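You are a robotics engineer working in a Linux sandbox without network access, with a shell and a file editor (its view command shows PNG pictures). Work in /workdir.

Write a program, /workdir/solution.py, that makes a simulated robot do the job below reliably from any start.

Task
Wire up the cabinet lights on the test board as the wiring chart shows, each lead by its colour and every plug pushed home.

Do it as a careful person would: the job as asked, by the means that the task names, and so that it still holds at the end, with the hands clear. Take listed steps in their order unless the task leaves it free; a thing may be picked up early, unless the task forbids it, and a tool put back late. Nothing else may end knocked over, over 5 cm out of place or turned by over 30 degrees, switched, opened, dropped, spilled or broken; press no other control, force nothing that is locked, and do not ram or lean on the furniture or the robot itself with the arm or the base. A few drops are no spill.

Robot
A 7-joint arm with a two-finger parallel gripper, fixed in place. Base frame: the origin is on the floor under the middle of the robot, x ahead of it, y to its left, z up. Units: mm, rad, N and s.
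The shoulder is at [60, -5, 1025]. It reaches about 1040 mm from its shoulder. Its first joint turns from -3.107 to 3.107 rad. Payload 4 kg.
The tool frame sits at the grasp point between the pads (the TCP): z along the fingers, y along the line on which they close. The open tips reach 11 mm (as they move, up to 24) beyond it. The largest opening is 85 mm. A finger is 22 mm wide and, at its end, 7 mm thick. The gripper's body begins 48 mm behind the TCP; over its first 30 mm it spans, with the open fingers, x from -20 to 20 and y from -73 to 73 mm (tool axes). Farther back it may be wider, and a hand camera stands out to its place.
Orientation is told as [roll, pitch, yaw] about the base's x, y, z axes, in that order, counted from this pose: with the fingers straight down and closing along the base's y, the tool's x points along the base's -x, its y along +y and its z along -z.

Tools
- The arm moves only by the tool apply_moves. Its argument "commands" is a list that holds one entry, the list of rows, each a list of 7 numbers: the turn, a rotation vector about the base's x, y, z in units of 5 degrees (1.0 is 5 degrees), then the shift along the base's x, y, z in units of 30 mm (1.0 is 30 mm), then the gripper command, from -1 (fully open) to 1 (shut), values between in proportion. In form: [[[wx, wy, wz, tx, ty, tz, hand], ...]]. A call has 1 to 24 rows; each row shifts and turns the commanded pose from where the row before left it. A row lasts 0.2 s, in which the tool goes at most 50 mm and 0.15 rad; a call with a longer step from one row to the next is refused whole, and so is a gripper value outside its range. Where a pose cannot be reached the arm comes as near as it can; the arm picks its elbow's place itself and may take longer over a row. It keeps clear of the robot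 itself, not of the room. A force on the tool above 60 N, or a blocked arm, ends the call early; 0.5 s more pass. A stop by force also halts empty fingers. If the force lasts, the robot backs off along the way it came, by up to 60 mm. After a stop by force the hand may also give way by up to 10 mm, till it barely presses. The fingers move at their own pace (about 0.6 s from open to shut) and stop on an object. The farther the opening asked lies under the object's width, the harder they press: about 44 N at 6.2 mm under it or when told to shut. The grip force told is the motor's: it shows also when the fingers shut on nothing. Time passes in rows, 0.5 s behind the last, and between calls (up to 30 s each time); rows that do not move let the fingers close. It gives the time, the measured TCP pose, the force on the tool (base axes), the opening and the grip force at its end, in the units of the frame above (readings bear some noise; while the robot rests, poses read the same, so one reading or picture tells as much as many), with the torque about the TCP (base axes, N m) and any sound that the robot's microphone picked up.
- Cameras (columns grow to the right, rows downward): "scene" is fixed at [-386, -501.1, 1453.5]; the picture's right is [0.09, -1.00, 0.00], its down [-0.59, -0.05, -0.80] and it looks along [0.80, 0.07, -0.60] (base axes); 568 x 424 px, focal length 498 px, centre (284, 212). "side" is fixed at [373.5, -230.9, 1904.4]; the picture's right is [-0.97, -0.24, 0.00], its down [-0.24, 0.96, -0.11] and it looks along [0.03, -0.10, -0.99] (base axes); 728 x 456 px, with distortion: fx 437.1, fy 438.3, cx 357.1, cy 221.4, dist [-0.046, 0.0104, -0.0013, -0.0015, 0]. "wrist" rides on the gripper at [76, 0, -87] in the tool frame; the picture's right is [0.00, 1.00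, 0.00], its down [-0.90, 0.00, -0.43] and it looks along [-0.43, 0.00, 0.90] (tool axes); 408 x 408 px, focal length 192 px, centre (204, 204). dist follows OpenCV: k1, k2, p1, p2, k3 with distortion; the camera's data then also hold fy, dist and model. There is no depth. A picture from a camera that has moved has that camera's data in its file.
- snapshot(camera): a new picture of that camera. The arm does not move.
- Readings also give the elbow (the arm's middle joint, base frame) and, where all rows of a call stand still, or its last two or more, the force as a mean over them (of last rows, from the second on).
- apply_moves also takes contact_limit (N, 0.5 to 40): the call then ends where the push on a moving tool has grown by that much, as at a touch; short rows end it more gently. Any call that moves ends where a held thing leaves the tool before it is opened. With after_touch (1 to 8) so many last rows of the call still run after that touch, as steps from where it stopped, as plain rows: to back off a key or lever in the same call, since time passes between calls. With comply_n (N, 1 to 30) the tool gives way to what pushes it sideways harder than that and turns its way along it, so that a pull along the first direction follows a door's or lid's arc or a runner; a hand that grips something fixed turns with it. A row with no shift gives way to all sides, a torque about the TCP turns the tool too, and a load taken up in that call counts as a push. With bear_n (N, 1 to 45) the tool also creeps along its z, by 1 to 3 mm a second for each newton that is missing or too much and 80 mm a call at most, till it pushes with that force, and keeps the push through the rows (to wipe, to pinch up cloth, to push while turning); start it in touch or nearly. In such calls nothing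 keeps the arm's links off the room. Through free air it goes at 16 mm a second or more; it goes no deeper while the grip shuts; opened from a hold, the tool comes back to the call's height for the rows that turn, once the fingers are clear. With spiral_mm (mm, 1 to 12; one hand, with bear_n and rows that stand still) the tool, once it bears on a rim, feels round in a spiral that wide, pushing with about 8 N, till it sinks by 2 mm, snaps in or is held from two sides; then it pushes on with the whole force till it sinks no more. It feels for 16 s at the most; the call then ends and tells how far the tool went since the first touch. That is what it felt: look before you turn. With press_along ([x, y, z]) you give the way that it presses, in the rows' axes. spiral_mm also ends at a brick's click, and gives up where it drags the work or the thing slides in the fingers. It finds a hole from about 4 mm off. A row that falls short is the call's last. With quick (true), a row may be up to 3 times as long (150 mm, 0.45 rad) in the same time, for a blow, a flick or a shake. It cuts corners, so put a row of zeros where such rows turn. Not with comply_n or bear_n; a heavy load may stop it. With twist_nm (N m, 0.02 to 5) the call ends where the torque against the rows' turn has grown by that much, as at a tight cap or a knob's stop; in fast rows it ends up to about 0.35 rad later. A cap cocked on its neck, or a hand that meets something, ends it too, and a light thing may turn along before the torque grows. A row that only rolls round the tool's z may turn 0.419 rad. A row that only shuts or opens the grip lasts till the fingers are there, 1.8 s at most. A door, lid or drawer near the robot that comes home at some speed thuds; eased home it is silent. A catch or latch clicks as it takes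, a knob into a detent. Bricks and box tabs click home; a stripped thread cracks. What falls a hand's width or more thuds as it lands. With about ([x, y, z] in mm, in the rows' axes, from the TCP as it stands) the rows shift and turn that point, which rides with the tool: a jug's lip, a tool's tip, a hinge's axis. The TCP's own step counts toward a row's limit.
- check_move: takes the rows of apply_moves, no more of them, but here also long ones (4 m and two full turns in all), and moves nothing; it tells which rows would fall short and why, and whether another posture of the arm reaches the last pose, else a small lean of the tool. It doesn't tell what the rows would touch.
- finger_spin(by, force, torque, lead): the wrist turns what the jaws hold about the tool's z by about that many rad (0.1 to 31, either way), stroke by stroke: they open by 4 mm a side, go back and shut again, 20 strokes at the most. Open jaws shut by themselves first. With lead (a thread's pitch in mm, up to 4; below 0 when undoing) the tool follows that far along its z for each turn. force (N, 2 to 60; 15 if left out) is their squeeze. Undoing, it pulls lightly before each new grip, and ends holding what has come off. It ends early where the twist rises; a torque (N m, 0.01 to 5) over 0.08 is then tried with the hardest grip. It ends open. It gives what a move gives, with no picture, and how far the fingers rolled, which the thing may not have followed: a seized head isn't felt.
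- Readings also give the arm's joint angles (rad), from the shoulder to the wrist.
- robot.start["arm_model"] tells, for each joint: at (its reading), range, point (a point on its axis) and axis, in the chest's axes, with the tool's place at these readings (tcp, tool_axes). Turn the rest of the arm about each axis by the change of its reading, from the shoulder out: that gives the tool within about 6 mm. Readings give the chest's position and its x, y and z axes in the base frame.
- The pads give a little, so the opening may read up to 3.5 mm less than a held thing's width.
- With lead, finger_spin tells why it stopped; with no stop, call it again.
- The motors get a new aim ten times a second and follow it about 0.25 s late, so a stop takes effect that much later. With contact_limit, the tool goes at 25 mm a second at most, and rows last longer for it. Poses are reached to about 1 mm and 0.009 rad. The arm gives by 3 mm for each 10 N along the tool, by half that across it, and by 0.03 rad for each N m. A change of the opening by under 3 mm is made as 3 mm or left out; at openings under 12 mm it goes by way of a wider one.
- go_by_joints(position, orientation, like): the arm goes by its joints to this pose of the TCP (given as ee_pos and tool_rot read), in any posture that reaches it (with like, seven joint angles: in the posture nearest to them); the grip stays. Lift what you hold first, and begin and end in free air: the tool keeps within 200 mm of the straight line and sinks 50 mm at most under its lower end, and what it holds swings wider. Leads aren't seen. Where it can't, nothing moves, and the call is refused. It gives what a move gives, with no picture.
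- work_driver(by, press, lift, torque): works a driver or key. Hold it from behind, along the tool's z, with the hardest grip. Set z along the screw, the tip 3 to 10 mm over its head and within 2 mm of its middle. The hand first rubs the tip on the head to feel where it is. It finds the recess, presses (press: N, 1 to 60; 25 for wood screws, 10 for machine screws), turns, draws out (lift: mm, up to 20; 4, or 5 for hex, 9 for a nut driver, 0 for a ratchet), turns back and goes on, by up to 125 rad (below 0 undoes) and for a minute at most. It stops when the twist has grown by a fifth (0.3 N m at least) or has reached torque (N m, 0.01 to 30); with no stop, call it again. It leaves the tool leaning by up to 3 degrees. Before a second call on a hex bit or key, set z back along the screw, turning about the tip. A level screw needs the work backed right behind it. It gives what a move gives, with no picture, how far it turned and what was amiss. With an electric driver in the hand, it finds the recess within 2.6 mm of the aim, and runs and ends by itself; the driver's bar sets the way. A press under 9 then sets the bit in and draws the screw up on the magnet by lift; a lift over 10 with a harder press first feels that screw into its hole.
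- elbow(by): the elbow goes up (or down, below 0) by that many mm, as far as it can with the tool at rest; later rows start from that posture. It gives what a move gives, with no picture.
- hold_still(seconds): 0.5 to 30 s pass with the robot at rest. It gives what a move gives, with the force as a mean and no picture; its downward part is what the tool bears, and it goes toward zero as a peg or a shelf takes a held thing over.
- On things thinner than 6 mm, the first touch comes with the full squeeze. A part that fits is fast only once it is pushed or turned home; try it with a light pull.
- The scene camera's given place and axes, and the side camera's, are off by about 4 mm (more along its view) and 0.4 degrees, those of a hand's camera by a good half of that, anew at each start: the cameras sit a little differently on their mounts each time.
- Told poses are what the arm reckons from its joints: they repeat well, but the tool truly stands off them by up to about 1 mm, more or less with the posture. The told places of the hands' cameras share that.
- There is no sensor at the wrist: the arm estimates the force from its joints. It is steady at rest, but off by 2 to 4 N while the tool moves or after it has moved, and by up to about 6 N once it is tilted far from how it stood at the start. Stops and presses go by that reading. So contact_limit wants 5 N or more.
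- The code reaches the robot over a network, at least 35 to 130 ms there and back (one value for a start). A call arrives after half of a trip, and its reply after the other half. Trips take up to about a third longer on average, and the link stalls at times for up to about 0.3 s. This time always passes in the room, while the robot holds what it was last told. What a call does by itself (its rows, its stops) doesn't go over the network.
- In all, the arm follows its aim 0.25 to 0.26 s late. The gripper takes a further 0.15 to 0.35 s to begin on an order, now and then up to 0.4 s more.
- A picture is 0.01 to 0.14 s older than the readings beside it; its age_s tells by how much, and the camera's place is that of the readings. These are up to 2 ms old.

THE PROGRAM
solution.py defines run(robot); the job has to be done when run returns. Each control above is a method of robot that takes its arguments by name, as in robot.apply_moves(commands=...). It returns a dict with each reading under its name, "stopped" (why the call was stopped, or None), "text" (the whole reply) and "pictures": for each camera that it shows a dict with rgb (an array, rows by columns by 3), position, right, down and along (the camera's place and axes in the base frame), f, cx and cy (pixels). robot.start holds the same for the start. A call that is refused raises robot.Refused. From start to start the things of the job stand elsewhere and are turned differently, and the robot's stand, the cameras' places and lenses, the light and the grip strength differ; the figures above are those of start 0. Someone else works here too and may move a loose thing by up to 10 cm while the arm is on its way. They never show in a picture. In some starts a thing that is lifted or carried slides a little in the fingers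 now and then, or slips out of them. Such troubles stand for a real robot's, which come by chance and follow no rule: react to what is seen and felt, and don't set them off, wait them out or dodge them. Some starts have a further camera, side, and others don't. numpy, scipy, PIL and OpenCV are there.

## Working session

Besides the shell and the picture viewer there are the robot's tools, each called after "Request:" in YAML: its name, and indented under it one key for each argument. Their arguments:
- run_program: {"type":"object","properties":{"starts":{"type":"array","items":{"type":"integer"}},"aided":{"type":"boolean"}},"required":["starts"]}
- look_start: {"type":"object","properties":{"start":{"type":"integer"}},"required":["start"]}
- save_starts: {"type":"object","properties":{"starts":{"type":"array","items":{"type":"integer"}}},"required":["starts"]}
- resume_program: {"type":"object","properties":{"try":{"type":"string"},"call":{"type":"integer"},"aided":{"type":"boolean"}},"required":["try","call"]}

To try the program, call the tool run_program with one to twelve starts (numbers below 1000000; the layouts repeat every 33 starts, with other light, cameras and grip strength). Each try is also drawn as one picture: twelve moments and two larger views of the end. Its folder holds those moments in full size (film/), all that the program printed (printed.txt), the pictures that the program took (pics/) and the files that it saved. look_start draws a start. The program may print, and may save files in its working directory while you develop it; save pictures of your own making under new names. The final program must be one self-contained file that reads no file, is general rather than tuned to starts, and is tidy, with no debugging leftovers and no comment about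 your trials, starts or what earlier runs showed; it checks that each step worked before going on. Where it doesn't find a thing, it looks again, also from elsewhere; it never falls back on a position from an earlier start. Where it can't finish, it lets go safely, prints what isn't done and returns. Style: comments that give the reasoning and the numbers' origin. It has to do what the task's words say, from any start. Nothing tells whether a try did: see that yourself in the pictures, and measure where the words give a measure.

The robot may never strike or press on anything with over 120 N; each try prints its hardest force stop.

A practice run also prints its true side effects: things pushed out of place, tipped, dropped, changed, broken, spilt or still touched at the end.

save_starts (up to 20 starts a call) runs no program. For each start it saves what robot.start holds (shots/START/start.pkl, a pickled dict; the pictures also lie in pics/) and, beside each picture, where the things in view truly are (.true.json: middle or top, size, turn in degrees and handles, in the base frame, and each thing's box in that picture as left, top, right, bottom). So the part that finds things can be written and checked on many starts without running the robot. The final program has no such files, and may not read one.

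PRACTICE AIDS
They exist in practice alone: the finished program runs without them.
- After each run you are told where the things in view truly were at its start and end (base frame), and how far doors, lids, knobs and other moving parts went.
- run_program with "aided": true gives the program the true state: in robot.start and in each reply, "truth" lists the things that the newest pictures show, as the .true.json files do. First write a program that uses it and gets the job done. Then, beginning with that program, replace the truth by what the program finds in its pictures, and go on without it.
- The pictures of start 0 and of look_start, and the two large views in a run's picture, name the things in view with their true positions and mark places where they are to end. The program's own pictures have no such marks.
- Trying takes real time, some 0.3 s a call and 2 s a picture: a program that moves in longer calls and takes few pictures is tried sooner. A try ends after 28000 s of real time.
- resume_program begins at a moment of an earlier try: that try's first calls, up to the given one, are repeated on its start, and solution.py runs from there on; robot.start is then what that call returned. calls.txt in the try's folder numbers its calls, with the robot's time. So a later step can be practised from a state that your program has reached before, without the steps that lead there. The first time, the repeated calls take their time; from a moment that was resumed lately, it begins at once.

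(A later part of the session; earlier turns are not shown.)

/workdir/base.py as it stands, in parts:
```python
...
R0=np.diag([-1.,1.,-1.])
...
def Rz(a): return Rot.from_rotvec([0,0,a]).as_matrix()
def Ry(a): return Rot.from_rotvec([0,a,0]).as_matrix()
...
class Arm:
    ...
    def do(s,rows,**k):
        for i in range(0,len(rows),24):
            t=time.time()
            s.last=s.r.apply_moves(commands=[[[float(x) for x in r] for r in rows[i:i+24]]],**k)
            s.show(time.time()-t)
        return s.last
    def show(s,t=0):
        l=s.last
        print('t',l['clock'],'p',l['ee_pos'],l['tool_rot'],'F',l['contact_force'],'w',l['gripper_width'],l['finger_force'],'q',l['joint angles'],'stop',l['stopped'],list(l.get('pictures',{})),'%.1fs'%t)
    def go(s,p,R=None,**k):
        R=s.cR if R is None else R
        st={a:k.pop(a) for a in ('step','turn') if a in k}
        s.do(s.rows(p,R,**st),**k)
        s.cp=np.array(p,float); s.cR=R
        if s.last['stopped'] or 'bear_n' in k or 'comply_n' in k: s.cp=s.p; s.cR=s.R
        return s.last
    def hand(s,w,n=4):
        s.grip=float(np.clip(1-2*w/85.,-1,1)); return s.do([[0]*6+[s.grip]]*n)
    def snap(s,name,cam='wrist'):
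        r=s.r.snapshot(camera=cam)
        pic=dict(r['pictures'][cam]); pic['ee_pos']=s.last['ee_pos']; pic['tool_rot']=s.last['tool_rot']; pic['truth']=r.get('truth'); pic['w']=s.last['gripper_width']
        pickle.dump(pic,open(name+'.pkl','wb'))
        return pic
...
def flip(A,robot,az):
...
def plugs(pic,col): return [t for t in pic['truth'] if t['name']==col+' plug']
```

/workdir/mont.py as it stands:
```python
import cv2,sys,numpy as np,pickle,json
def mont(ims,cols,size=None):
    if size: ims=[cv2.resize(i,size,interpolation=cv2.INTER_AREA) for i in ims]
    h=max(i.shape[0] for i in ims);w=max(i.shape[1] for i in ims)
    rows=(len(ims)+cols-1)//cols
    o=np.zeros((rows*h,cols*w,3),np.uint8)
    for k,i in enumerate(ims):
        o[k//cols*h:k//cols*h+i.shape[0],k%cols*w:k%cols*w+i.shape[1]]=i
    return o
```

Request:
run_program:
  starts: [13]
  aided: true

```text
start 13: the program ran to its end; ended at 58 s after 57 calls; force stops 0; side effects: none; picture: runs/007_start13/film.png
truly, at the start (base frame, mm): black lead middle [504.0, 419.0, 763.0]; black plug middle [606.0, 448.0, 767.0], turned -90.0 degrees; black plug middle [606.0, 392.0, 767.0], turned -90.0 degrees; red lead middle [504.0, 329.0, 763.0]; red plug middle [606.0, 358.0, 767.0], turned -90.0 degrees; red plug middle [606.0, 302.0, 767.0], turned -90.0 degrees; blue lead middle [505.0, -411.0, 763.0]; blue plug middle [607.0, -382.0, 767.0], turned -90.0 degrees; blue plug middle [607.0, -438.0, 767.0], turned -90.0 degrees; yellow lead middle [505.0, -321.0, 763.0]; yellow plug middle [607.0, -292.0, 767.0], turned -90.0 degrees; yellow plug middle [607.0, -348.0, 767.0], turned -90.0 degrees; light test board middle [535.0, 5.0, 772.0], turned -90.0 degrees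; wiring chart middle [796.0, -45.0, 877.0], turned -92.0 degrees
truly, at the end (base frame, mm): black lead middle [504.0, 419.0, 763.0]; black plug middle [606.0, 448.0, 767.0], turned -90.0 degrees; black plug middle [606.0, 392.0, 767.0], turned -90.0 degrees; red lead middle [504.0, 329.0, 763.0]; red plug middle [606.0, 358.0, 767.0], turned -90.0 degrees; red plug middle [606.0, 302.0, 767.0], turned -90.0 degrees; blue lead middle [505.0, -414.0, 763.0]; blue plug middle [607.0, -382.0, 767.0], turned -89.0 degrees; blue plug middle [607.0, -438.0, 767.0], turned -90.0 degrees; yellow lead middle [446.0, -238.0, 766.0]; yellow plug middle [502.0, -141.0, 781.0], turned -90.0 degrees; yellow plug middle [566.0, -324.0, 767.0], turned -116.0 degrees; light test board middle [535.0, 5.0, 772.0], turned -90.0 degrees; wiring chart middle [796.0, -45.0, 877.0], turned -92.0 degrees
, -0.829, 0.885] stop None [] 2.1s
t 49.8 p [493.0, -141.3, 800.4] [0.004, 0.012, -0.002] F [-9.5, -0.7, 3.0] w 12.0 27.6 q [0.131, 0.759, 0.696, 1.806, 2.503, -0.831, 0.885] stop None [] 2.3s
t 50.7 p [493.7, -141.4, 800.4] [0.005, 0.014, -0.002] F [-11.5, -0.5, 3.7] w 12.0 27.9 q [0.131, 0.763, 0.698, 1.801, 2.503, -0.836, 0.881] stop None [] 2.0s
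t 51.5 p [493.9, -141.4, 800.5] [0.005, 0.016, -0.004] F [-12.0, -0.7, 3.6] w 12.0 27.1 q [0.131, 0.763, 0.698, 1.799, 2.505, -0.838, 0.88] stop None [] 1.5s
snap 13 in
[{'name': 'yellow plug', 'centre': [497.0, -141.0, 781.0], 'size': [12.0, 12.0, 46.0], 'yaw': -90.0, 'tilt': 89, 'foot_top_z': [775.0, 788.0]}, {'name': 'yellow plug', 'centre': [567.0, -324.0, 767.0], 'size': [12.0, 12.0, 46.0], 'yaw': -116.0, 'tilt': 90, 'foot_top_z': [761.0, 773.0]}]
t 52.5 p [496.2, -141.5, 800.3] [0.003, 0.014, -0.002] F [-7.8, -1.1, 0.2] w 12.0 27.7 q [0.131, 0.764, 0.698, 1.796, 2.503, -0.838, 0.88] stop None [] 2.7s
t 53.3 p [498.0, -141.3, 800.0] [0.004, 0.01, -0.002] F [-7.6, -0.6, 1.7] w 12.0 27.6 q [0.131, 0.766, 0.696, 1.792, 2.501, -0.836, 0.878] stop None [] 2.9s
t 54.1 p [498.1, -141.3, 800.0] [0.004, 0.012, -0.002] F [-10.0, -0.3, 3.0] w 12.0 28.0 q [0.131, 0.768, 0.696, 1.789, 2.503, -0.84, 0.876] stop None [] 2.4s
snap 14 end
[{'name': 'yellow plug', 'centre': [502.0, -141.0, 781.0], 'size': [12.0, 12.0, 46.0], 'yaw': -90.0, 'tilt': 89, 'foot_top_z': [775.0, 787.0]}, {'name': 'yellow plug', 'centre': [566.0, -324.0, 767.0], 'size': [12.0, 12.0, 46.0], 'yaw': -116.0, 'tilt': 90, 'foot_top_z': [761.0, 773.0]}]
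t 56.5 p [498.0, -141.4, 800.0] [0.004, 0.012, -0.002] F [1.1, 0.1, 0.4] w 28.0 0.0 q [0.131, 0.766, 0.696, 1.791, 2.503, -0.84, 0.878] stop None [] 4.3s
snap 15 open
[{'name': 'yellow plug', 'centre': [502.0, -141.0, 781.0], 'size': [12.0, 12.0, 46.0], 'yaw': -90.0, 'tilt': 89, 'foot_top_z': [775.0, 787.0]}, {'name': 'yellow plug', 'centre': [566.0, -324.0, 767.0], 'size': [12.0, 12.0, 46.0], 'yaw': -116.0, 'tilt': 90, 'foot_top_z': [761.0, 773.0]}]
t 57.7 p [501.2, -141.6, 840.8] [0.004, -0.002, 0.0] F [0.5, 1.3, -0.1] w 28.0 0.1 q [0.161, 0.696, 0.744, 1.761, 2.557, -0.918, 0.834] stop None [] 1.7s
snap 16 up
[{'name': 'yellow plug', 'centre': [502.0, -141.0, 781.0], 'size': [12.0, 12.0, 46.0], 'yaw': -90.0, 'tilt': 89, 'foot_top_z': [775.0, 787.0]}, {'name': 'yellow plug', 'centre': [566.0, -324.0, 767.0], 'size': [12.0, 12.0, 46.0], 'yaw': -116.0, 'tilt': 90, 'foot_top_z': [761.0, 773.0]}]
snap 17 up
```

```bash
cd /workdir; grep -v '^\[{' runs/007_start13/printed.txt | cut -c1-110 | tail -n +3; cat > show.py <<'E'
import sys,glob
from mont import *
def show(files,cols=4,out='v/a.png',crop=None,scale=1):
    ims=[]
    for f in files:
        p=pickle.load(open(f,'rb')); im=p['rgb'][...,::-1].copy()
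        if crop and im.shape[1]==408: im=im[crop[1]:crop[3],crop[0]:crop[2]]
        if im.shape[1]>408: im=cv2.resize(im,None,fx=408/im.shape[1],fy=408/im.shape[1],interpolation=cv2.INTER_AREA)
        im=cv2.resize(im,None,fx=scale,fy=scale,interpolation=cv2.INTER_CUBIC)
        cv2.putText(im,f.split('/')[-1][:-4],(5,20),0,0.6,(0,255,255),2); ims.append(im)
    cv2.imwrite(out,mont(ims,cols))
E
python3 -c "
from show import *
f=sorted(glob.glob('runs/007_start13/*.pkl'))
show([f[i] for i in (0,1,3,4,5,9,11,12,13,14,15)],4,crop=(124,170,284,330),scale=2.6)"
```

```text
t 16.1 p [460.3, 0.4, 1079.7] [-0.004, -0.002, -0.001] F [0.4, 0.4, -0.5] w 28.4 0.0 q [0.67, 0.264, 0.888, 1.
t 19.6 p [603.6, -291.1, 851.9] [0.002, 0.002, 0.0] F [0.7, 0.9, 0.2] w 28.4 0.1 q [-0.19, 0.967, 0.703, 1.101
snap 1 over
t 20.7 p [603.6, -291.3, 796.3] [0.003, 0.002, -0.002] F [1.3, -0.3, 0.3] w 28.4 0.0 q [-0.194, 1.037, 0.679, 
t 22.5 p [602.8, -291.9, 795.6] [0.002, 0.002, 0.0] F [1.1, -0.1, 0.1] w 28.4 0.0 q [-0.194, 1.035, 0.679, 1.1
snap 2 low
t 23.6 p [603.0, -291.9, 786.2] [0.003, 0.002, 0.0] F [1.4, -0.3, 0.6] w 28.4 0.0 q [-0.195, 1.049, 0.674, 1.1
t 24.7 p [603.2, -292.1, 786.3] [0.002, 0.002, 0.0] F [1.2, -0.2, 0.9] w 28.4 0.1 q [-0.195, 1.049, 0.675, 1.1
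snap 3 down
t 26.9 p [603.2, -292.1, 786.3] [0.002, 0.002, 0.0] F [1.3, -0.2, 0.8] w 12.0 28.0 q [-0.195, 1.049, 0.675, 1.
snap 4 shut
t 27.8 p [602.7, -291.9, 821.6] [0.002, 0.002, 0.0] F [0.2, 0.5, -1.4] w 12.0 27.5 q [-0.19, 1.004, 0.695, 1.1
snap 5 lift
t 29.4 p [474.1, -291.6, 821.0] [0.002, 0.0, 0.0] F [1.0, 1.0, 0.2] w 12.0 27.7 q [-0.197, 0.799, 0.703, 1.618
t 31.0 p [474.2, -140.8, 820.6] [0.0, 0.002, -0.002] F [1.4, -0.5, -0.1] w 12.0 27.5 q [0.152, 0.689, 0.726, 1
t 31.9 p [479.4, -141.2, 800.8] [0.002, 0.002, 0.0] F [0.7, 0.4, -0.5] w 12.0 27.2 q [0.127, 0.731, 0.693, 1.8
t 32.9 p [479.4, -141.3, 800.9] [0.002, 0.002, 0.0] F [0.6, 0.3, -0.5] w 12.0 28.1 q [0.127, 0.731, 0.693, 1.8
snap 6 pre
snap 7 pre
t 34.0 p [480.8, -141.5, 800.9] [0.002, 0.002, 0.0] F [0.5, 0.2, -0.9] w 12.0 27.8 q [0.127, 0.733, 0.693, 1.8
snap 8 in
t 35.0 p [482.1, -141.4, 800.5] [0.002, 0.002, 0.0] F [0.2, -0.2, -0.9] w 12.0 28.1 q [0.129, 0.735, 0.693, 1.
t 35.8 p [482.1, -141.4, 800.6] [0.002, 0.002, 0.0] F [0.3, -0.1, -0.7] w 12.0 28.0 q [0.129, 0.735, 0.693, 1.
t 36.6 p [483.5, -141.3, 800.6] [0.002, 0.002, 0.0] F [0.5, -0.2, -0.9] w 12.0 27.9 q [0.129, 0.738, 0.693, 1.
t 37.5 p [484.8, -141.3, 800.6] [0.002, 0.002, 0.0] F [0.7, -0.2, -0.6] w 12.0 27.8 q [0.129, 0.74, 0.693, 1.8
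snap 9 in
t 38.4 p [484.8, -141.3, 800.8] [0.002, 0.002, 0.0] F [0.5, -0.2, -0.6] w 12.0 27.4 q [0.129, 0.74, 0.693, 1.8
t 39.2 p [486.4, -141.2, 800.8] [0.002, 0.002, 0.0] F [0.6, -0.6, -0.1] w 12.0 28.3 q [0.129, 0.742, 0.693, 1.
t 40.3 p [487.8, -141.2, 800.8] [0.002, 0.002, 0.0] F [0.2, -0.2, 0.2] w 12.0 27.9 q [0.129, 0.744, 0.693, 1.8
t 41.2 p [488.8, -141.4, 800.3] [0.002, 0.004, 0.0] F [-0.3, -1.0, -0.9] w 12.0 28.1 q [0.129, 0.747, 0.695, 1
snap 10 in
t 42.1 p [488.8, -141.4, 800.3] [0.002, 0.004, -0.002] F [-0.9, -1.5, -1.3] w 12.0 27.5 q [0.129, 0.747, 0.695
t 43.0 p [489.4, -141.4, 800.2] [0.002, 0.004, 0.0] F [-1.7, -1.3, -0.3] w 12.0 28.2 q [0.129, 0.749, 0.693, 1
t 43.8 p [490.2, -141.6, 800.0] [0.002, 0.005, -0.002] F [-3.3, -1.8, 0.2] w 12.0 27.3 q [0.131, 0.75, 0.695, 
t 44.6 p [490.7, -141.6, 800.1] [0.003, 0.007, -0.002] F [-4.4, -1.5, 1.3] w 12.0 28.3 q [0.129, 0.752, 0.695,
snap 11 in
t 45.6 p [490.9, -141.6, 800.2] [0.003, 0.007, -0.002] F [-4.9, -1.3, 1.3] w 12.0 27.8 q [0.129, 0.754, 0.695,
t 46.4 p [491.0, -141.6, 800.2] [0.002, 0.009, -0.002] F [-6.0, -2.4, 1.5] w 12.0 27.7 q [0.131, 0.754, 0.696,
t 47.2 p [491.2, -141.6, 800.2] [0.004, 0.01, -0.002] F [-6.9, -1.4, 1.8] w 12.0 27.8 q [0.131, 0.756, 0.696, 
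t 48.0 p [492.5, -141.3, 800.4] [0.004, 0.01, -0.002] F [-7.5, -1.2, 2.7] w 12.0 27.8 q [0.131, 0.757, 0.696, 
snap 12 in
t 49.0 p [492.7, -141.3, 800.4] [0.004, 0.01, -0.002] F [-9.3, -0.9, 2.8] w 12.0 27.8 q [0.131, 0.759, 0.696, 
t 49.8 p [493.0, -141.3, 800.4] [0.004, 0.012, -0.002] F [-9.5, -0.7, 3.0] w 12.0 27.6 q [0.131, 0.759, 0.696,
t 50.7 p [493.7, -141.4, 800.4] [0.005, 0.014, -0.002] F [-11.5, -0.5, 3.7] w 12.0 27.9 q [0.131, 0.763, 0.698
t 51.5 p [493.9, -141.4, 800.5] [0.005, 0.016, -0.004] F [-12.0, -0.7, 3.6] w 12.0 27.1 q [0.131, 0.763, 0.698
snap 13 in
t 52.5 p [496.2, -141.5, 800.3] [0.003, 0.014, -0.002] F [-7.8, -1.1, 0.2] w 12.0 27.7 q [0.131, 0.764, 0.698,
t 53.3 p [498.0, -141.3, 800.0] [0.004, 0.01, -0.002] F [-7.6, -0.6, 1.7] w 12.0 27.6 q [0.131, 0.766, 0.696, 
t 54.1 p [498.1, -141.3, 800.0] [0.004, 0.012, -0.002] F [-10.0, -0.3, 3.0] w 12.0 28.0 q [0.131, 0.768, 0.696
snap 14 end
t 56.5 p [498.0, -141.4, 800.0] [0.004, 0.012, -0.002] F [1.1, 0.1, 0.4] w 28.0 0.0 q [0.131, 0.766, 0.696, 1.
snap 15 open
t 57.7 p [501.2, -141.6, 840.8] [0.004, -0.002, 0.0] F [0.5, 1.3, -0.1] w 28.0 0.1 q [0.161, 0.696, 0.744, 1.7
snap 16 up
snap 17 up
```

View /workdir/v/a.png

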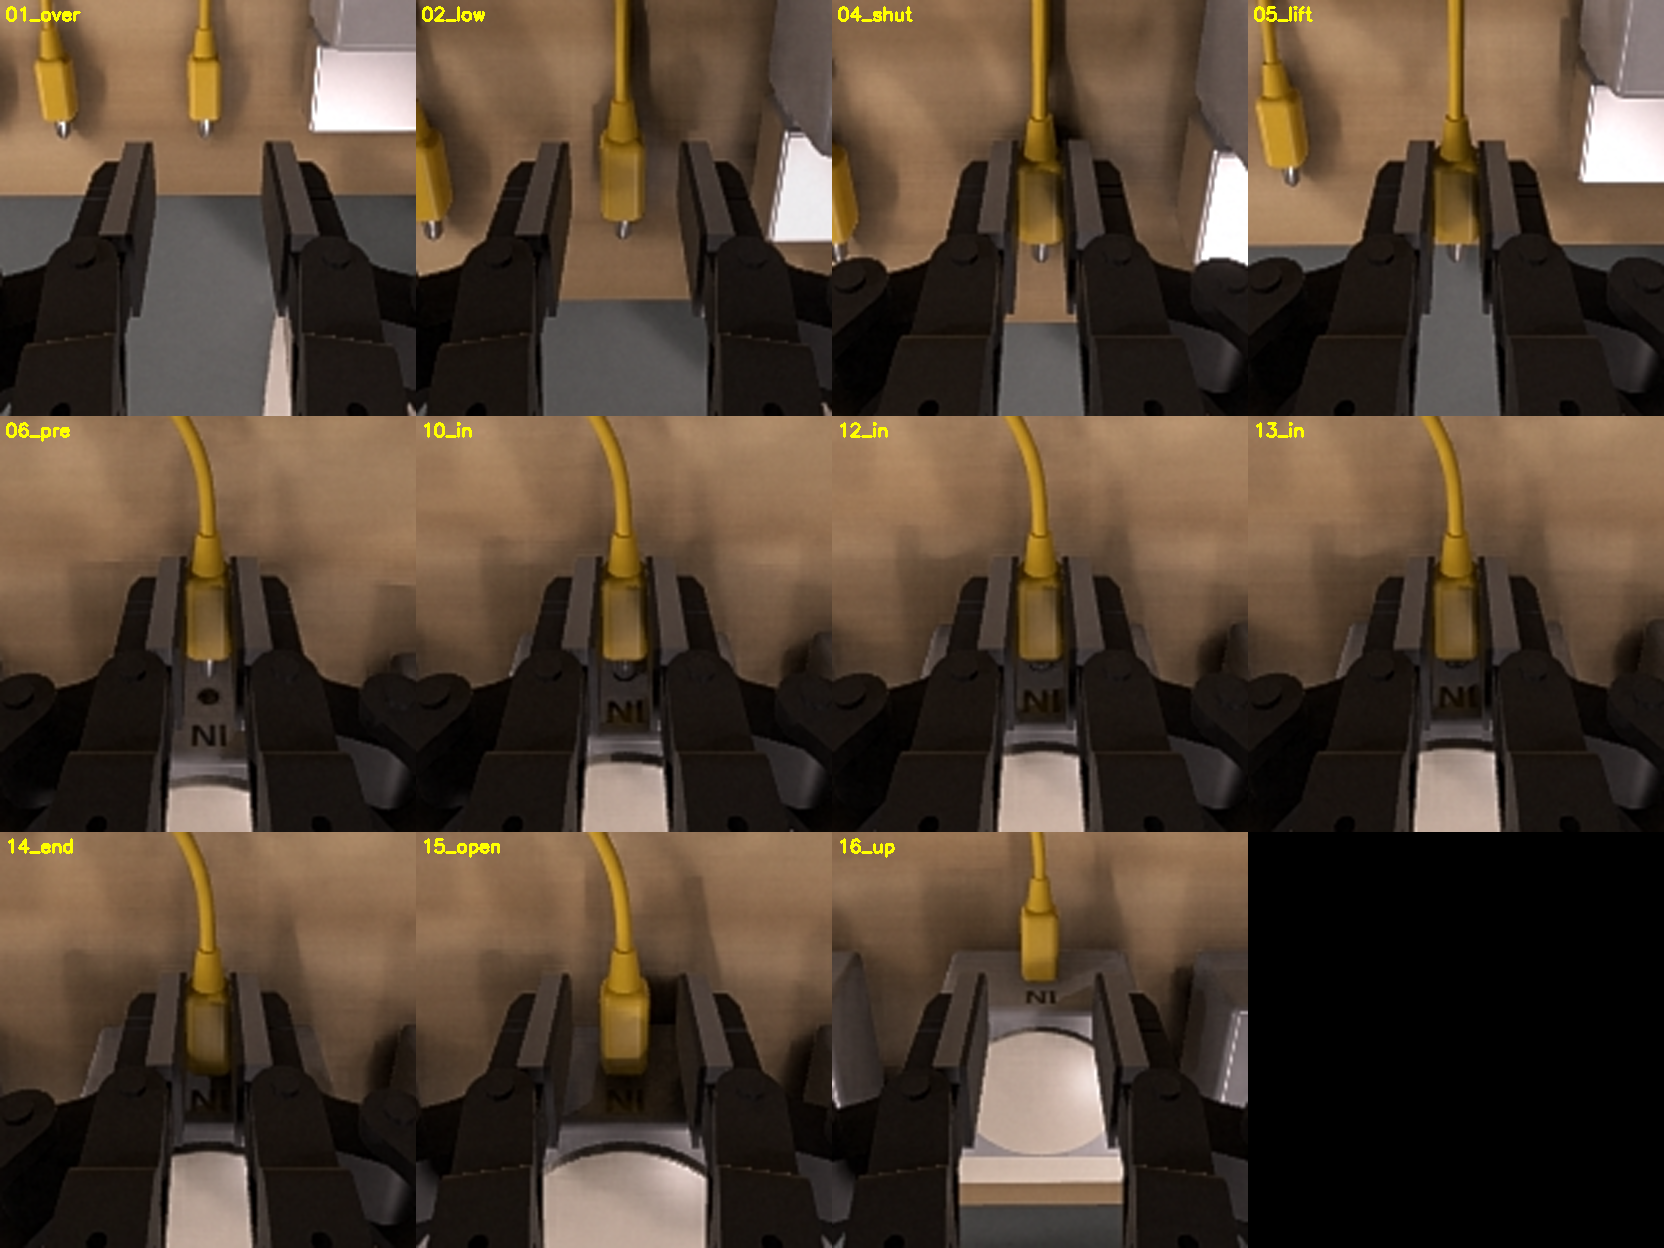

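View /workdir/runs/007_start13/film.png

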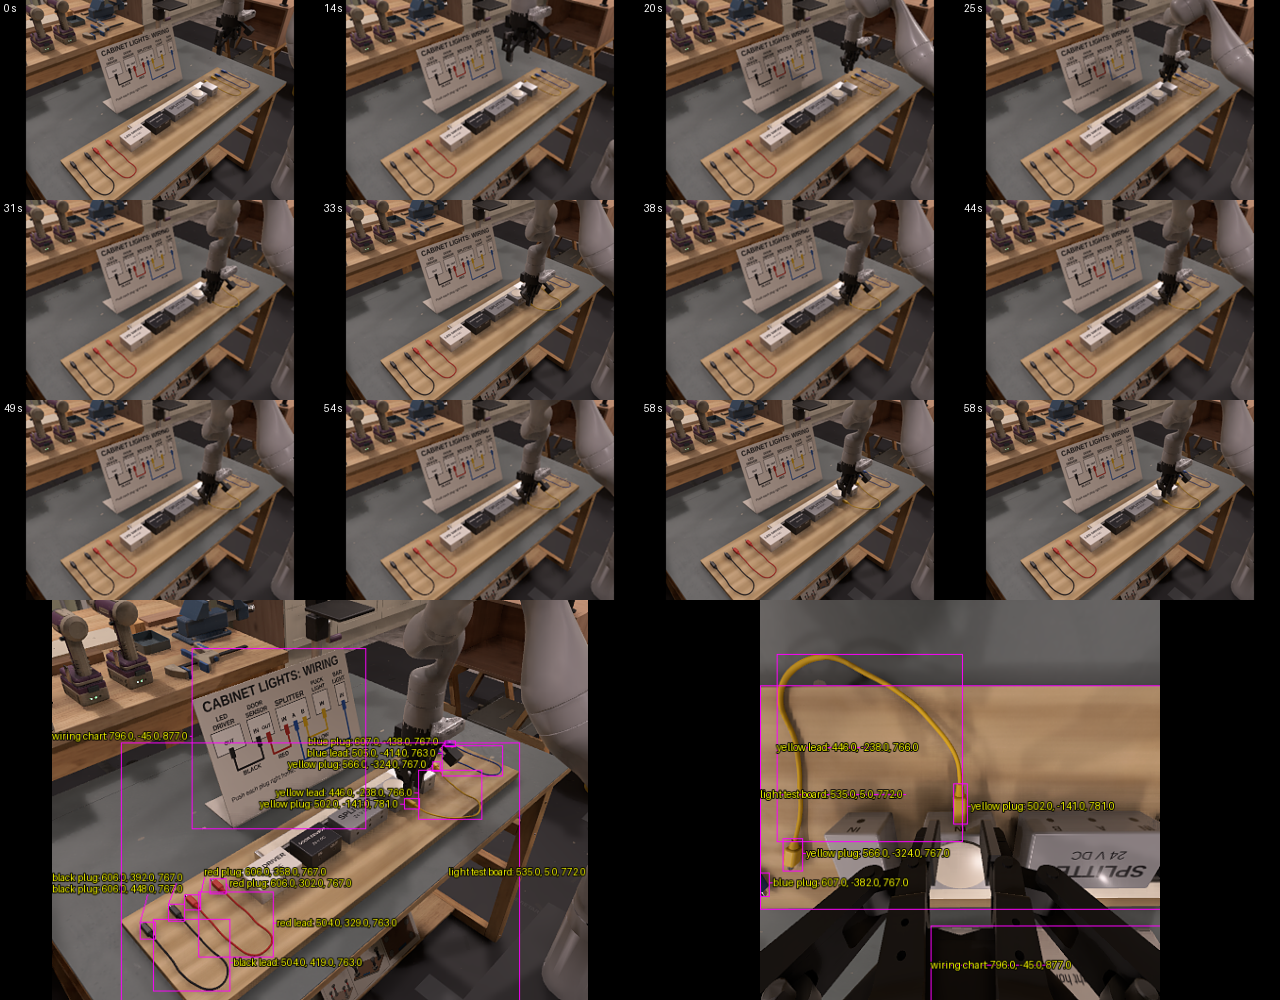

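```bash
cd /workdir; sed -n 14,24p runs/007_start13/calls.txt; cat > ex.py <<'E'
def run(robot):
    A=Arm(robot); A.grip=1.
    C=np.array([535.,5,761]); yaw=math.radians(-89.92)
    u=np.array([math.cos(yaw),math.sin(yaw),0]); v=np.array([-u[1],u[0],0]); z=np.array([0,0,1.])
    B=lambda a,b,c: C+a*u+b*v+c*z
    R=Rz(yaw+math.pi/2)@R0
    k=0
    def S(n,cam='wrist'):
        nonlocal k
        k+=1; p=A.snap('%02d_%s'%(k,n),cam); t=plugs(p,'yellow')[0]; print('snap',k,n,t['centre'],t['yaw'],t['tilt'],[(x['centre'],x['yaw']) for x in p['truth'] if 'board' in x['name']])
    def back():
        A.go(A.p-v*22,step=3,contact_limit=25); A.hand(0,2); A.cp=A.p; A.cR=A.R
    for du,dz in [(0,0),(1,0),(0,1),(0,-1.5),(2,0),(0,2.5)]:
        print('---- push',du,dz)
        A.go(B(146+du,-52,39.5+dz),R); A.hand(0,1)
        A.go(B(146+du,-24,39.5+dz),step=1.5,contact_limit=16); print(A.last['text'].split('chest axes')[1][50:]); S('push'); back()
    for du,dz in [(0,0),(2,0),(0,3),(-2,-2)]:
        print('---- spiral',du,dz)
        A.go(B(146+du,-50,39.5+dz),R); A.hand(0,1)
        A.do([[0]*6+[1]]*3,bear_n=18,spiral_mm=4,press_along=[1,0,0]); A.cp=A.p; A.cR=A.R; print(A.last['text'][:300],A.last['text'].split('chest axes')[1][50:]); S('spiral'); back()
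E
cat base.py ex.py > solution.py
```

```text
14 27.8 s apply_moves
15 27.9 s snapshot
16 29.4 s apply_moves
17 31.0 s apply_moves
18 31.9 s apply_moves
19 32.9 s apply_moves
20 33.0 s snapshot
21 33.1 s snapshot
22 34.0 s apply_moves
23 34.1 s snapshot
24 35.0 s apply_moves
```

Request:
resume_program:
  try: "007_start13"
  call: 19
  aided: true

```text
start 13: the program ran to its end; ended at 132 s after 60 calls; force stops 0; side effects: lights yellow lead a is still touched; picture: runs/008_start13/film.png
truly, at the start (base frame, mm): black lead middle [504.0, 419.0, 763.0]; black plug middle [606.0, 448.0, 767.0], turned -90.0 degrees; black plug middle [606.0, 392.0, 767.0], turned -90.0 degrees; red lead middle [504.0, 329.0, 763.0]; red plug middle [606.0, 358.0, 767.0], turned -90.0 degrees; red plug middle [606.0, 302.0, 767.0], turned -90.0 degrees; blue lead middle [505.0, -411.0, 763.0]; blue plug middle [607.0, -382.0, 767.0], turned -90.0 degrees; blue plug middle [607.0, -438.0, 767.0], turned -90.0 degrees; yellow lead middle [505.0, -321.0, 763.0]; yellow plug middle [607.0, -292.0, 767.0], turned -90.0 degrees; yellow plug middle [607.0, -348.0, 767.0], turned -90.0 degrees; light test board middle [535.0, 5.0, 772.0], turned -90.0 degrees; wiring chart middle [796.0, -45.0, 877.0], turned -92.0 degrees
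truly, at the end (base frame, mm): black lead middle [504.0, 419.0, 763.0]; black plug middle [606.0, 448.0, 767.0], turned -90.0 degrees; black plug middle [606.0, 392.0, 767.0], turned -90.0 degrees; red lead middle [504.0, 329.0, 763.0]; red plug middle [606.0, 358.0, 767.0], turned -90.0 degrees; red plug middle [606.0, 302.0, 767.0], turned -90.0 degrees; blue lead middle [506.0, -414.0, 763.0]; blue plug middle [607.0, -382.0, 767.0], turned -89.0 degrees; blue plug middle [607.0, -438.0, 767.0], turned -90.0 degrees; yellow lead middle [421.0, -229.0, 766.0]; yellow plug middle [477.0, -141.0, 782.0], turned -90.0 degrees; yellow plug middle [544.0, -305.0, 767.0], turned -114.0 degrees; light test board middle [535.0, 5.0, 772.0], turned -90.0 degrees; wiring chart middle [796.0, -45.0, 877.0], turned -92.0 degrees
 stop None [] 1.3s
t 118.5 p [496.1, -141.4, 802.9] [0.0, 0.093, -0.002] F [0.1, 0.4, 0.3] w 12.0 27.9 q [0.145, 0.805, 0.719, 1.712, 2.566, -0.946, 0.805] stop stopped in row 3: it sank and bears again, or is held from two sides; the commanded pose is now the measured one [] 10.7s
clock: 118.5
ee_pos: [496.1, -141.4, 802.9]
tool_rot: [0.0, 0.093, -0.002]
contact_force: [0.1, 0.4, 0.3]
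mean force: [-8.2, -0.01, 0.09]
ft_torque: [-0.08, 0.06, 0.02]
gripper_width: 12.0
finger_force: 27.9
joint angles: [0.145, 0.805, 0.719, 1.712, 2.566, -0.946, 0.805]
elbow: [364.0, 37.0, 1314.1 0]]
stopped in row 3: it sank and bears again, or is held from two sides; the commanded pose is now the measured one
snap 9 spiral [498.0, -141.0, 783.0] -90.0 83 [([535.0, 5.0, 772.0], -90.0)]
t 120.8 p [474.2, -141.3, 803.2] [0.0, 0.091, -0.002] F [0.6, -0.9, -0.3] w 12.0 27.9 q [0.148, 0.771, 0.721, 1.789, 2.567, -0.901, 0.836] stop None [] 4.4s
t 121.8 p [474.2, -141.3, 802.9] [0.0, 0.093, -0.002] F [0.6, -1.1, -0.4] w 12.0 27.3 q [0.148, 0.771, 0.721, 1.787, 2.567, -0.902, 0.836] stop None [] 1.3s
---- spiral -2 -2
t 122.7 p [485.4, -139.2, 798.6] [-0.003, -0.006, 0.0] F [0.8, 0.9, 0.4] w 12.0 27.7 q [0.131, 0.737, 0.681, 1.857, 2.496, -0.775, 0.901] stop None [] 1.4s
t 123.5 p [485.4, -139.0, 798.5] [-0.003, -0.004, 0.0] F [0.6, 0.4, 0.3] w 12.0 28.0 q [0.131, 0.737, 0.681, 1.855, 2.496, -0.777, 0.901] stop None [] 1.4s
t 129.1 p [495.2, -141.3, 802.2] [0.005, 0.052, -0.003] F [-0.8, -0.7, 0.6] w 12.0 27.6 q [0.134, 0.78, 0.703, 1.756, 2.539, -0.892, 0.838] stop stopped in row 3: it sank and bears again, or is held from two sides; the commanded pose is now the measured one [] 11.0s
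clock: 129.1
ee_pos: [495.2, -141.3, 802.2]
tool_rot: [0.005, 0.052, -0.003]
contact_force: [-0.8, -0.7, 0.6]
mean force: [-7.99, 0.46, 2.22]
ft_torque: [-0.01, -0.04, -0.06]
gripper_width: 12.0
finger_force: 27.6
joint angles: [0.134, 0.78, 0.703, 1.756, 2.539, -0.892, 0.838]
elbow: [357.0, 33.0, 1 0]]
stopped in row 3: it sank and bears again, or is held from two sides; the commanded pose is now the measured one
snap 10 spiral [498.0, -141.0, 783.0] -90.0 85 [([535.0, 5.0, 772.0], -90.0)]
t 131.4 p [474.5, -141.1, 802.0] [0.005, 0.052, -0.003] F [0.5, -0.2, -0.4] w 12.0 27.9 q [0.134, 0.749, 0.703, 1.827, 2.539, -0.85, 0.869] stop None [] 4.1s
t 132.4 p [474.4, -141.2, 801.7] [0.005, 0.054, -0.003] F [0.5, -0.2, -0.6] w 12.0 28.3 q [0.134, 0.75, 0.703, 1.826, 2.539, -0.85, 0.869] stop None [] 1.4s
```

```bash
cd /workdir; sed 's/q \[[^]]*\]//' runs/008_start13/printed.txt | grep -E '^(t |snap|---|mean|sound)' | cut -c1-170
```

```text
---- push 0 0
t 33.7 p [483.7, -140.6, 800.1] [0.002, 0.002, 0.0] F [0.5, 0.5, -0.6] w 12.0 27.8  stop None [] 1.7s
t 34.5 p [483.7, -140.7, 800.2] [0.002, 0.002, 0.0] F [0.6, 0.7, -0.7] w 12.0 27.7  stop None [] 1.3s
t 38.0 p [497.7, -141.5, 800.2] [-0.002, 0.002, 0.0] F [6.0, -0.9, -1.8] w 12.0 28.0  stop stopped in row 14: the force on the tool changed by as much as was asked; the c
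snap 1 push [502.0, -141.0, 781.0] -90.0 90 [([535.0, 5.0, 772.0], -90.0)]
t 40.4 p [472.6, -140.6, 800.2] [0.002, -0.003, 0.002] F [1.1, 0.6, 0.4] w 12.0 27.9  stop None [] 4.1s
t 41.4 p [472.7, -140.7, 800.1] [0.002, -0.002, 0.002] F [1.3, 0.6, 0.4] w 12.0 28.5  stop None [] 1.2s
---- push 1 0
t 42.3 p [483.2, -142.5, 800.2] [0.002, -0.002, 0.004] F [-0.5, 0.5, -0.5] w 12.0 27.7  stop None [] 1.4s
t 43.1 p [483.1, -142.5, 800.2] [0.002, -0.002, 0.002] F [-0.4, 0.5, -0.3] w 12.0 27.9  stop None [] 1.1s
t 47.2 p [498.0, -141.5, 800.3] [0.0, 0.011, 0.0] F [-2.2, 1.3, 0.2] w 12.0 27.7  stop stopped in row 17: the force on the tool changed by as much as was asked; the comma
snap 2 push [502.0, -142.0, 781.0] -90.0 89 [([535.0, 5.0, 772.0], -90.0)]
t 49.5 p [476.7, -142.5, 800.9] [0.0, -0.002, 0.0] F [1.9, 0.2, -1.5] w 12.0 28.0  stop None [] 4.2s
t 50.6 p [476.8, -142.5, 800.7] [0.0, -0.002, 0.0] F [2.0, 0.4, -1.6] w 12.0 27.6  stop None [] 1.7s
---- push 0 1
t 51.4 p [482.9, -141.3, 801.0] [0.0, 0.0, 0.0] F [1.0, 0.4, -1.2] w 12.0 28.0  stop None [] 1.3s
t 52.2 p [483.0, -141.3, 801.2] [0.0, -0.002, 0.0] F [1.1, 0.5, -0.9] w 12.0 27.7  stop None [] 1.2s
t 55.8 p [497.3, -141.4, 800.2] [-0.003, 0.009, 0.002] F [4.1, 0.4, -4.3] w 12.0 27.8  stop stopped in row 15: the force on the tool changed by as much as was asked; the 
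snap 3 push [501.0, -142.0, 781.0] -90.0 89 [([535.0, 5.0, 772.0], -90.0)]
t 58.1 p [472.9, -141.0, 801.2] [-0.002, 0.007, 0.003] F [0.2, 0.6, -0.2] w 12.0 27.7  stop None [] 3.9s
t 59.2 p [473.0, -140.9, 801.0] [-0.002, 0.007, 0.003] F [0.5, 0.7, -0.1] w 12.0 28.1  stop None [] 1.2s
---- push 0 -1.5
t 60.1 p [482.6, -141.1, 799.1] [0.0, -0.003, 0.003] F [-0.2, 0.7, -0.4] w 12.0 27.8  stop None [] 1.5s
t 60.9 p [482.8, -141.1, 799.1] [-0.002, -0.003, 0.003] F [0.0, 0.4, -0.2] w 12.0 28.2  stop None [] 1.2s
t 64.3 p [494.9, -141.5, 799.8] [-0.002, -0.007, 0.003] F [2.7, 0.2, 1.7] w 12.0 27.5  stop stopped in row 14: the force on the tool changed by as much as was asked; the 
snap 4 push [499.0, -142.0, 781.0] -90.0 91 [([535.0, 5.0, 772.0], -90.0)]
t 66.7 p [473.0, -141.1, 799.5] [0.0, -0.004, 0.003] F [0.3, 1.1, -0.9] w 12.0 28.1  stop None [] 4.2s
t 67.7 p [473.0, -141.2, 799.3] [0.0, -0.004, 0.003] F [0.2, 1.2, -0.8] w 12.0 28.3  stop None [] 1.9s
---- push 2 0
t 68.5 p [482.3, -142.9, 800.2] [-0.001, -0.002, 0.005] F [0.6, 0.9, -0.2] w 12.0 28.0  stop None [] 1.5s
t 69.4 p [482.4, -143.0, 800.5] [0.0, -0.004, 0.003] F [0.6, 0.8, -0.2] w 12.0 28.1  stop None [] 1.1s
t 72.8 p [493.9, -141.7, 800.2] [0.0, 0.007, 0.005] F [-1.7, 3.1, 0.5] w 12.0 27.1  stop stopped in row 14: the force on the tool changed by as much as was asked; the com
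snap 5 push [498.0, -142.0, 781.0] -90.0 90 [([535.0, 5.0, 772.0], -90.0)]
t 75.2 p [472.6, -143.1, 800.1] [0.0, 0.004, -0.002] F [0.8, 0.9, 0.2] w 12.0 27.6  stop None [] 3.9s
t 76.2 p [472.7, -143.0, 800.0] [0.0, 0.004, -0.002] F [0.9, 0.7, 0.1] w 12.0 27.8  stop None [] 1.1s
---- push 0 2.5
t 77.0 p [482.7, -141.5, 803.5] [0.007, -0.002, 0.007] F [0.2, 0.5, -0.4] w 12.0 27.6  stop None [] 1.4s
t 77.9 p [482.9, -141.4, 803.4] [0.007, -0.004, 0.007] F [0.2, 0.6, -0.5] w 12.0 27.9  stop None [] 1.1s
t 81.7 p [497.8, -141.5, 800.6] [0.005, 0.007, 0.006] F [6.1, -0.9, -7.6] w 12.0 27.7  stop stopped in row 16: the force on the tool changed by as much as was asked; the 
snap 6 push [502.0, -142.0, 781.0] -90.0 89 [([535.0, 5.0, 772.0], -90.0)]
t 84.1 p [473.7, -141.1, 803.3] [-0.002, -0.002, 0.005] F [1.0, 0.0, -0.5] w 12.0 27.7  stop None [] 4.1s
t 85.1 p [473.6, -141.1, 803.1] [-0.002, 0.0, 0.005] F [1.1, 0.0, -0.5] w 12.0 28.4  stop None [] 1.8s
---- spiral 0 0
t 85.9 p [484.4, -141.2, 800.7] [0.004, -0.002, 0.005] F [0.7, 0.9, -0.3] w 12.0 27.6  stop None [] 1.4s
t 86.8 p [484.4, -141.2, 800.7] [0.005, -0.004, 0.005] F [0.8, 0.8, -0.2] w 12.0 27.7  stop None [] 1.8s
t 90.9 p [499.0, -141.6, 802.2] [0.005, 0.073, -0.007] F [-0.9, 0.0, 0.1] w 12.0 27.7  stop stopped in row 3: it sank and bears again, or is held from two sides; the comm
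mean force: [-7.68, 0.9, 1.55]
snap 7 spiral [501.0, -141.0, 783.0] -90.0 85 [([535.0, 5.0, 772.0], -90.0)]
t 93.2 p [477.9, -140.9, 801.9] [0.007, 0.075, -0.009] F [0.7, 0.7, -0.6] w 12.0 28.0  stop None [] 4.6s
t 94.3 p [477.9, -141.0, 801.6] [0.007, 0.075, -0.009] F [0.8, 0.6, -0.4] w 12.0 28.1  stop None [] 1.5s
---- spiral 2 0
t 95.1 p [484.4, -144.3, 801.4] [0.002, 0.003, 0.002] F [0.1, 0.9, -0.5] w 12.0 27.5  stop None [] 1.6s
t 95.9 p [484.6, -144.1, 801.4] [0.002, 0.005, 0.002] F [0.1, 0.9, -0.5] w 12.0 27.6  stop None [] 1.0s
t 107.8 p [496.4, -141.9, 803.2] [0.009, 0.127, 0.016] F [-0.4, 0.1, -1.1] w 12.0 28.3  stop stopped in row 3: it sank and bears again, or is held from two sides; the com
mean force: [-8.01, 0.66, -0.31]
snap 8 spiral [498.0, -142.0, 784.0] -89.0 82 [([535.0, 5.0, 772.0], -90.0)]
t 110.2 p [474.8, -141.5, 803.8] [0.002, 0.131, 0.016] F [1.0, -0.5, -0.2] w 12.0 27.8  stop None [] 4.4s
t 111.2 p [475.0, -141.6, 803.6] [0.002, 0.131, 0.016] F [1.0, -0.7, -0.2] w 12.0 27.5  stop None [] 1.3s
---- spiral 0 3
t 112.3 p [484.7, -141.4, 803.0] [0.004, -0.003, -0.002] F [-1.0, 0.3, -0.9] w 12.0 27.7  stop None [] 1.9s
t 113.1 p [484.9, -141.2, 803.0] [0.004, -0.003, -0.002] F [-0.8, 0.1, -0.9] w 12.0 27.7  stop None [] 1.3s
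t 118.5 p [496.1, -141.4, 802.9] [0.0, 0.093, -0.002] F [0.1, 0.4, 0.3] w 12.0 27.9  stop stopped in row 3: it sank and bears again, or is held from two sides; the comman
mean force: [-8.2, -0.01, 0.09]
snap 9 spiral [498.0, -141.0, 783.0] -90.0 83 [([535.0, 5.0, 772.0], -90.0)]
t 120.8 p [474.2, -141.3, 803.2] [0.0, 0.091, -0.002] F [0.6, -0.9, -0.3] w 12.0 27.9  stop None [] 4.4s
t 121.8 p [474.2, -141.3, 802.9] [0.0, 0.093, -0.002] F [0.6, -1.1, -0.4] w 12.0 27.3  stop None [] 1.3s
---- spiral -2 -2
t 122.7 p [485.4, -139.2, 798.6] [-0.003, -0.006, 0.0] F [0.8, 0.9, 0.4] w 12.0 27.7  stop None [] 1.4s
t 123.5 p [485.4, -139.0, 798.5] [-0.003, -0.004, 0.0] F [0.6, 0.4, 0.3] w 12.0 28.0  stop None [] 1.4s
t 129.1 p [495.2, -141.3, 802.2] [0.005, 0.052, -0.003] F [-0.8, -0.7, 0.6] w 12.0 27.6  stop stopped in row 3: it sank and bears again, or is held from two sides; the co
mean force: [-7.99, 0.46, 2.22]
snap 10 spiral [498.0, -141.0, 783.0] -90.0 85 [([535.0, 5.0, 772.0], -90.0)]
t 131.4 p [474.5, -141.1, 802.0] [0.005, 0.052, -0.003] F [0.5, -0.2, -0.4] w 12.0 27.9  stop None [] 4.1s
t 132.4 p [474.4, -141.2, 801.7] [0.005, 0.054, -0.003] F [0.5, -0.2, -0.6] w 12.0 28.3  stop None [] 1.4s
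```

```bash
cd /workdir; sed -i "s/'stop',l\['stopped'\],list(l.get('pictures',{})),'%.1fs'%t)/'stop',(l['stopped'] or '')[:60])/" base.py; cat > ex.py <<'E'
SOCK=dict(yellow=(146,64),blue=(236,26),red=(-81,-12),black=(-215,-119))
def run(robot):
    A=Arm(robot)
    P={}
    for t in robot.start['truth']:
        if 'plug' in t['name']: P.setdefault(t['name'].split()[0],[]).append(np.array(t['centre']))
    L=np.mean(P['black']+P['red'],0); Rr=np.mean(P['blue']+P['yellow'],0)
    u=(Rr-L)/np.linalg.norm(Rr-L); v=np.array([-u[1],u[0],0]); z=np.array([0,0,1.])
    C=(L+Rr)/2-72*v; C[2]=761
    B=lambda a,b,c: C+a*u+b*v+c*z
    Bi=lambda p: np.array([u,v,z])@(np.array(p)-C)
    az=math.atan2(v[1],v[0]); far_first=az<-0.3
    SH=np.array([60,0,1025.])
    flip(A,robot,az)
    k=0
    def S(n,cam='wrist'):
        nonlocal k
        k+=1; p=A.snap('%02d_%s'%(k,n),cam); print('snap',k,n); return p
    def lean(p,psi):
        for th in np.radians(np.arange(0,46,1)):
            R=Rz(psi)@Ry(-th)@R0
            if np.linalg.norm(p+[0,0,50]-R[:,2]*329-SH)<716: return th
        return th
    for col in ('yellow','blue','red','black'):
        ps=sorted(P[col],key=lambda p:abs(Bi(p)[0])); st=[(ps[0],az),(ps[1],az)]
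        socks=SOCK[col][::-1] if far_first else SOCK[col]
        for j in (0,1):
            p,psi=st[j]
            for it in range(2):
                th=lean(p,psi); R=Rz(psi)@Ry(-th)@R0; d=np.array([math.cos(psi),math.sin(psi),0])
                off=d*(9-23.5*math.sin(th)-11*math.cos(th))+z*(-6+1.5+23.5*math.cos(th)+11*math.sin(th))
                A.grip=1-2*28/85
                A.go(p+off+z*(70 if it==0 else 30),R); pic=S(col+'_over')
                t=min(plugs(pic,col),key=lambda t:np.linalg.norm(t['centre']-p)); p=np.array(t['centre']); psi=math.radians(t['yaw']+90)
                print('PLUG',col,j,Bi(p).round(),round(math.degrees(psi-az)),t['tilt'],'lean',round(math.degrees(th)))
            A.go(p+off,R,contact_limit=8); A.hand(0,5); S(col+'_shut')
            b=Bi(p); off=A.p-p; off=Rz(az-psi)@off; R=Rz(az)@Ry(-th)@R0
            A.go(A.cp+z*40)
            A.go(B(b[0],min(b[1],-20),46)+off,R,step=30); A.go(B(b[0]-np.sign(b[0])*30,-70,46)+off,R,step=30)
            A.go(B(socks[j],-70,46)+off,R,step=30); A.go(B(socks[j],-52,20)+off,R,step=15); A.hand(0,1); pic=S(col+'_pre')
            A.go(B(socks[j],-18,20)+off,R,step=2,contact_limit=24); A.hand(0,1); A.cp=A.p; pic=S(col+'_in')
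            A.hand(28,4); A.go(A.p+z*70-v*5); pic=S(col+'_up'); pic=S(col+'_up','scene')
            for t in plugs(pic,col):
                print('NOW',col,Bi(t['centre']).round(1),round(t['yaw']+90-math.degrees(az)),t['tilt'])
                if Bi(t['centre'])[2]<12: st[1]=(np.array(t['centre']),math.radians(t['yaw']+90))
    for x in (-150,150):
        A.go(B(x,0,170),Rz(az)@R0); S('end')
E
cat base.py ex.py > solution.py
```

```text
(no output)
```

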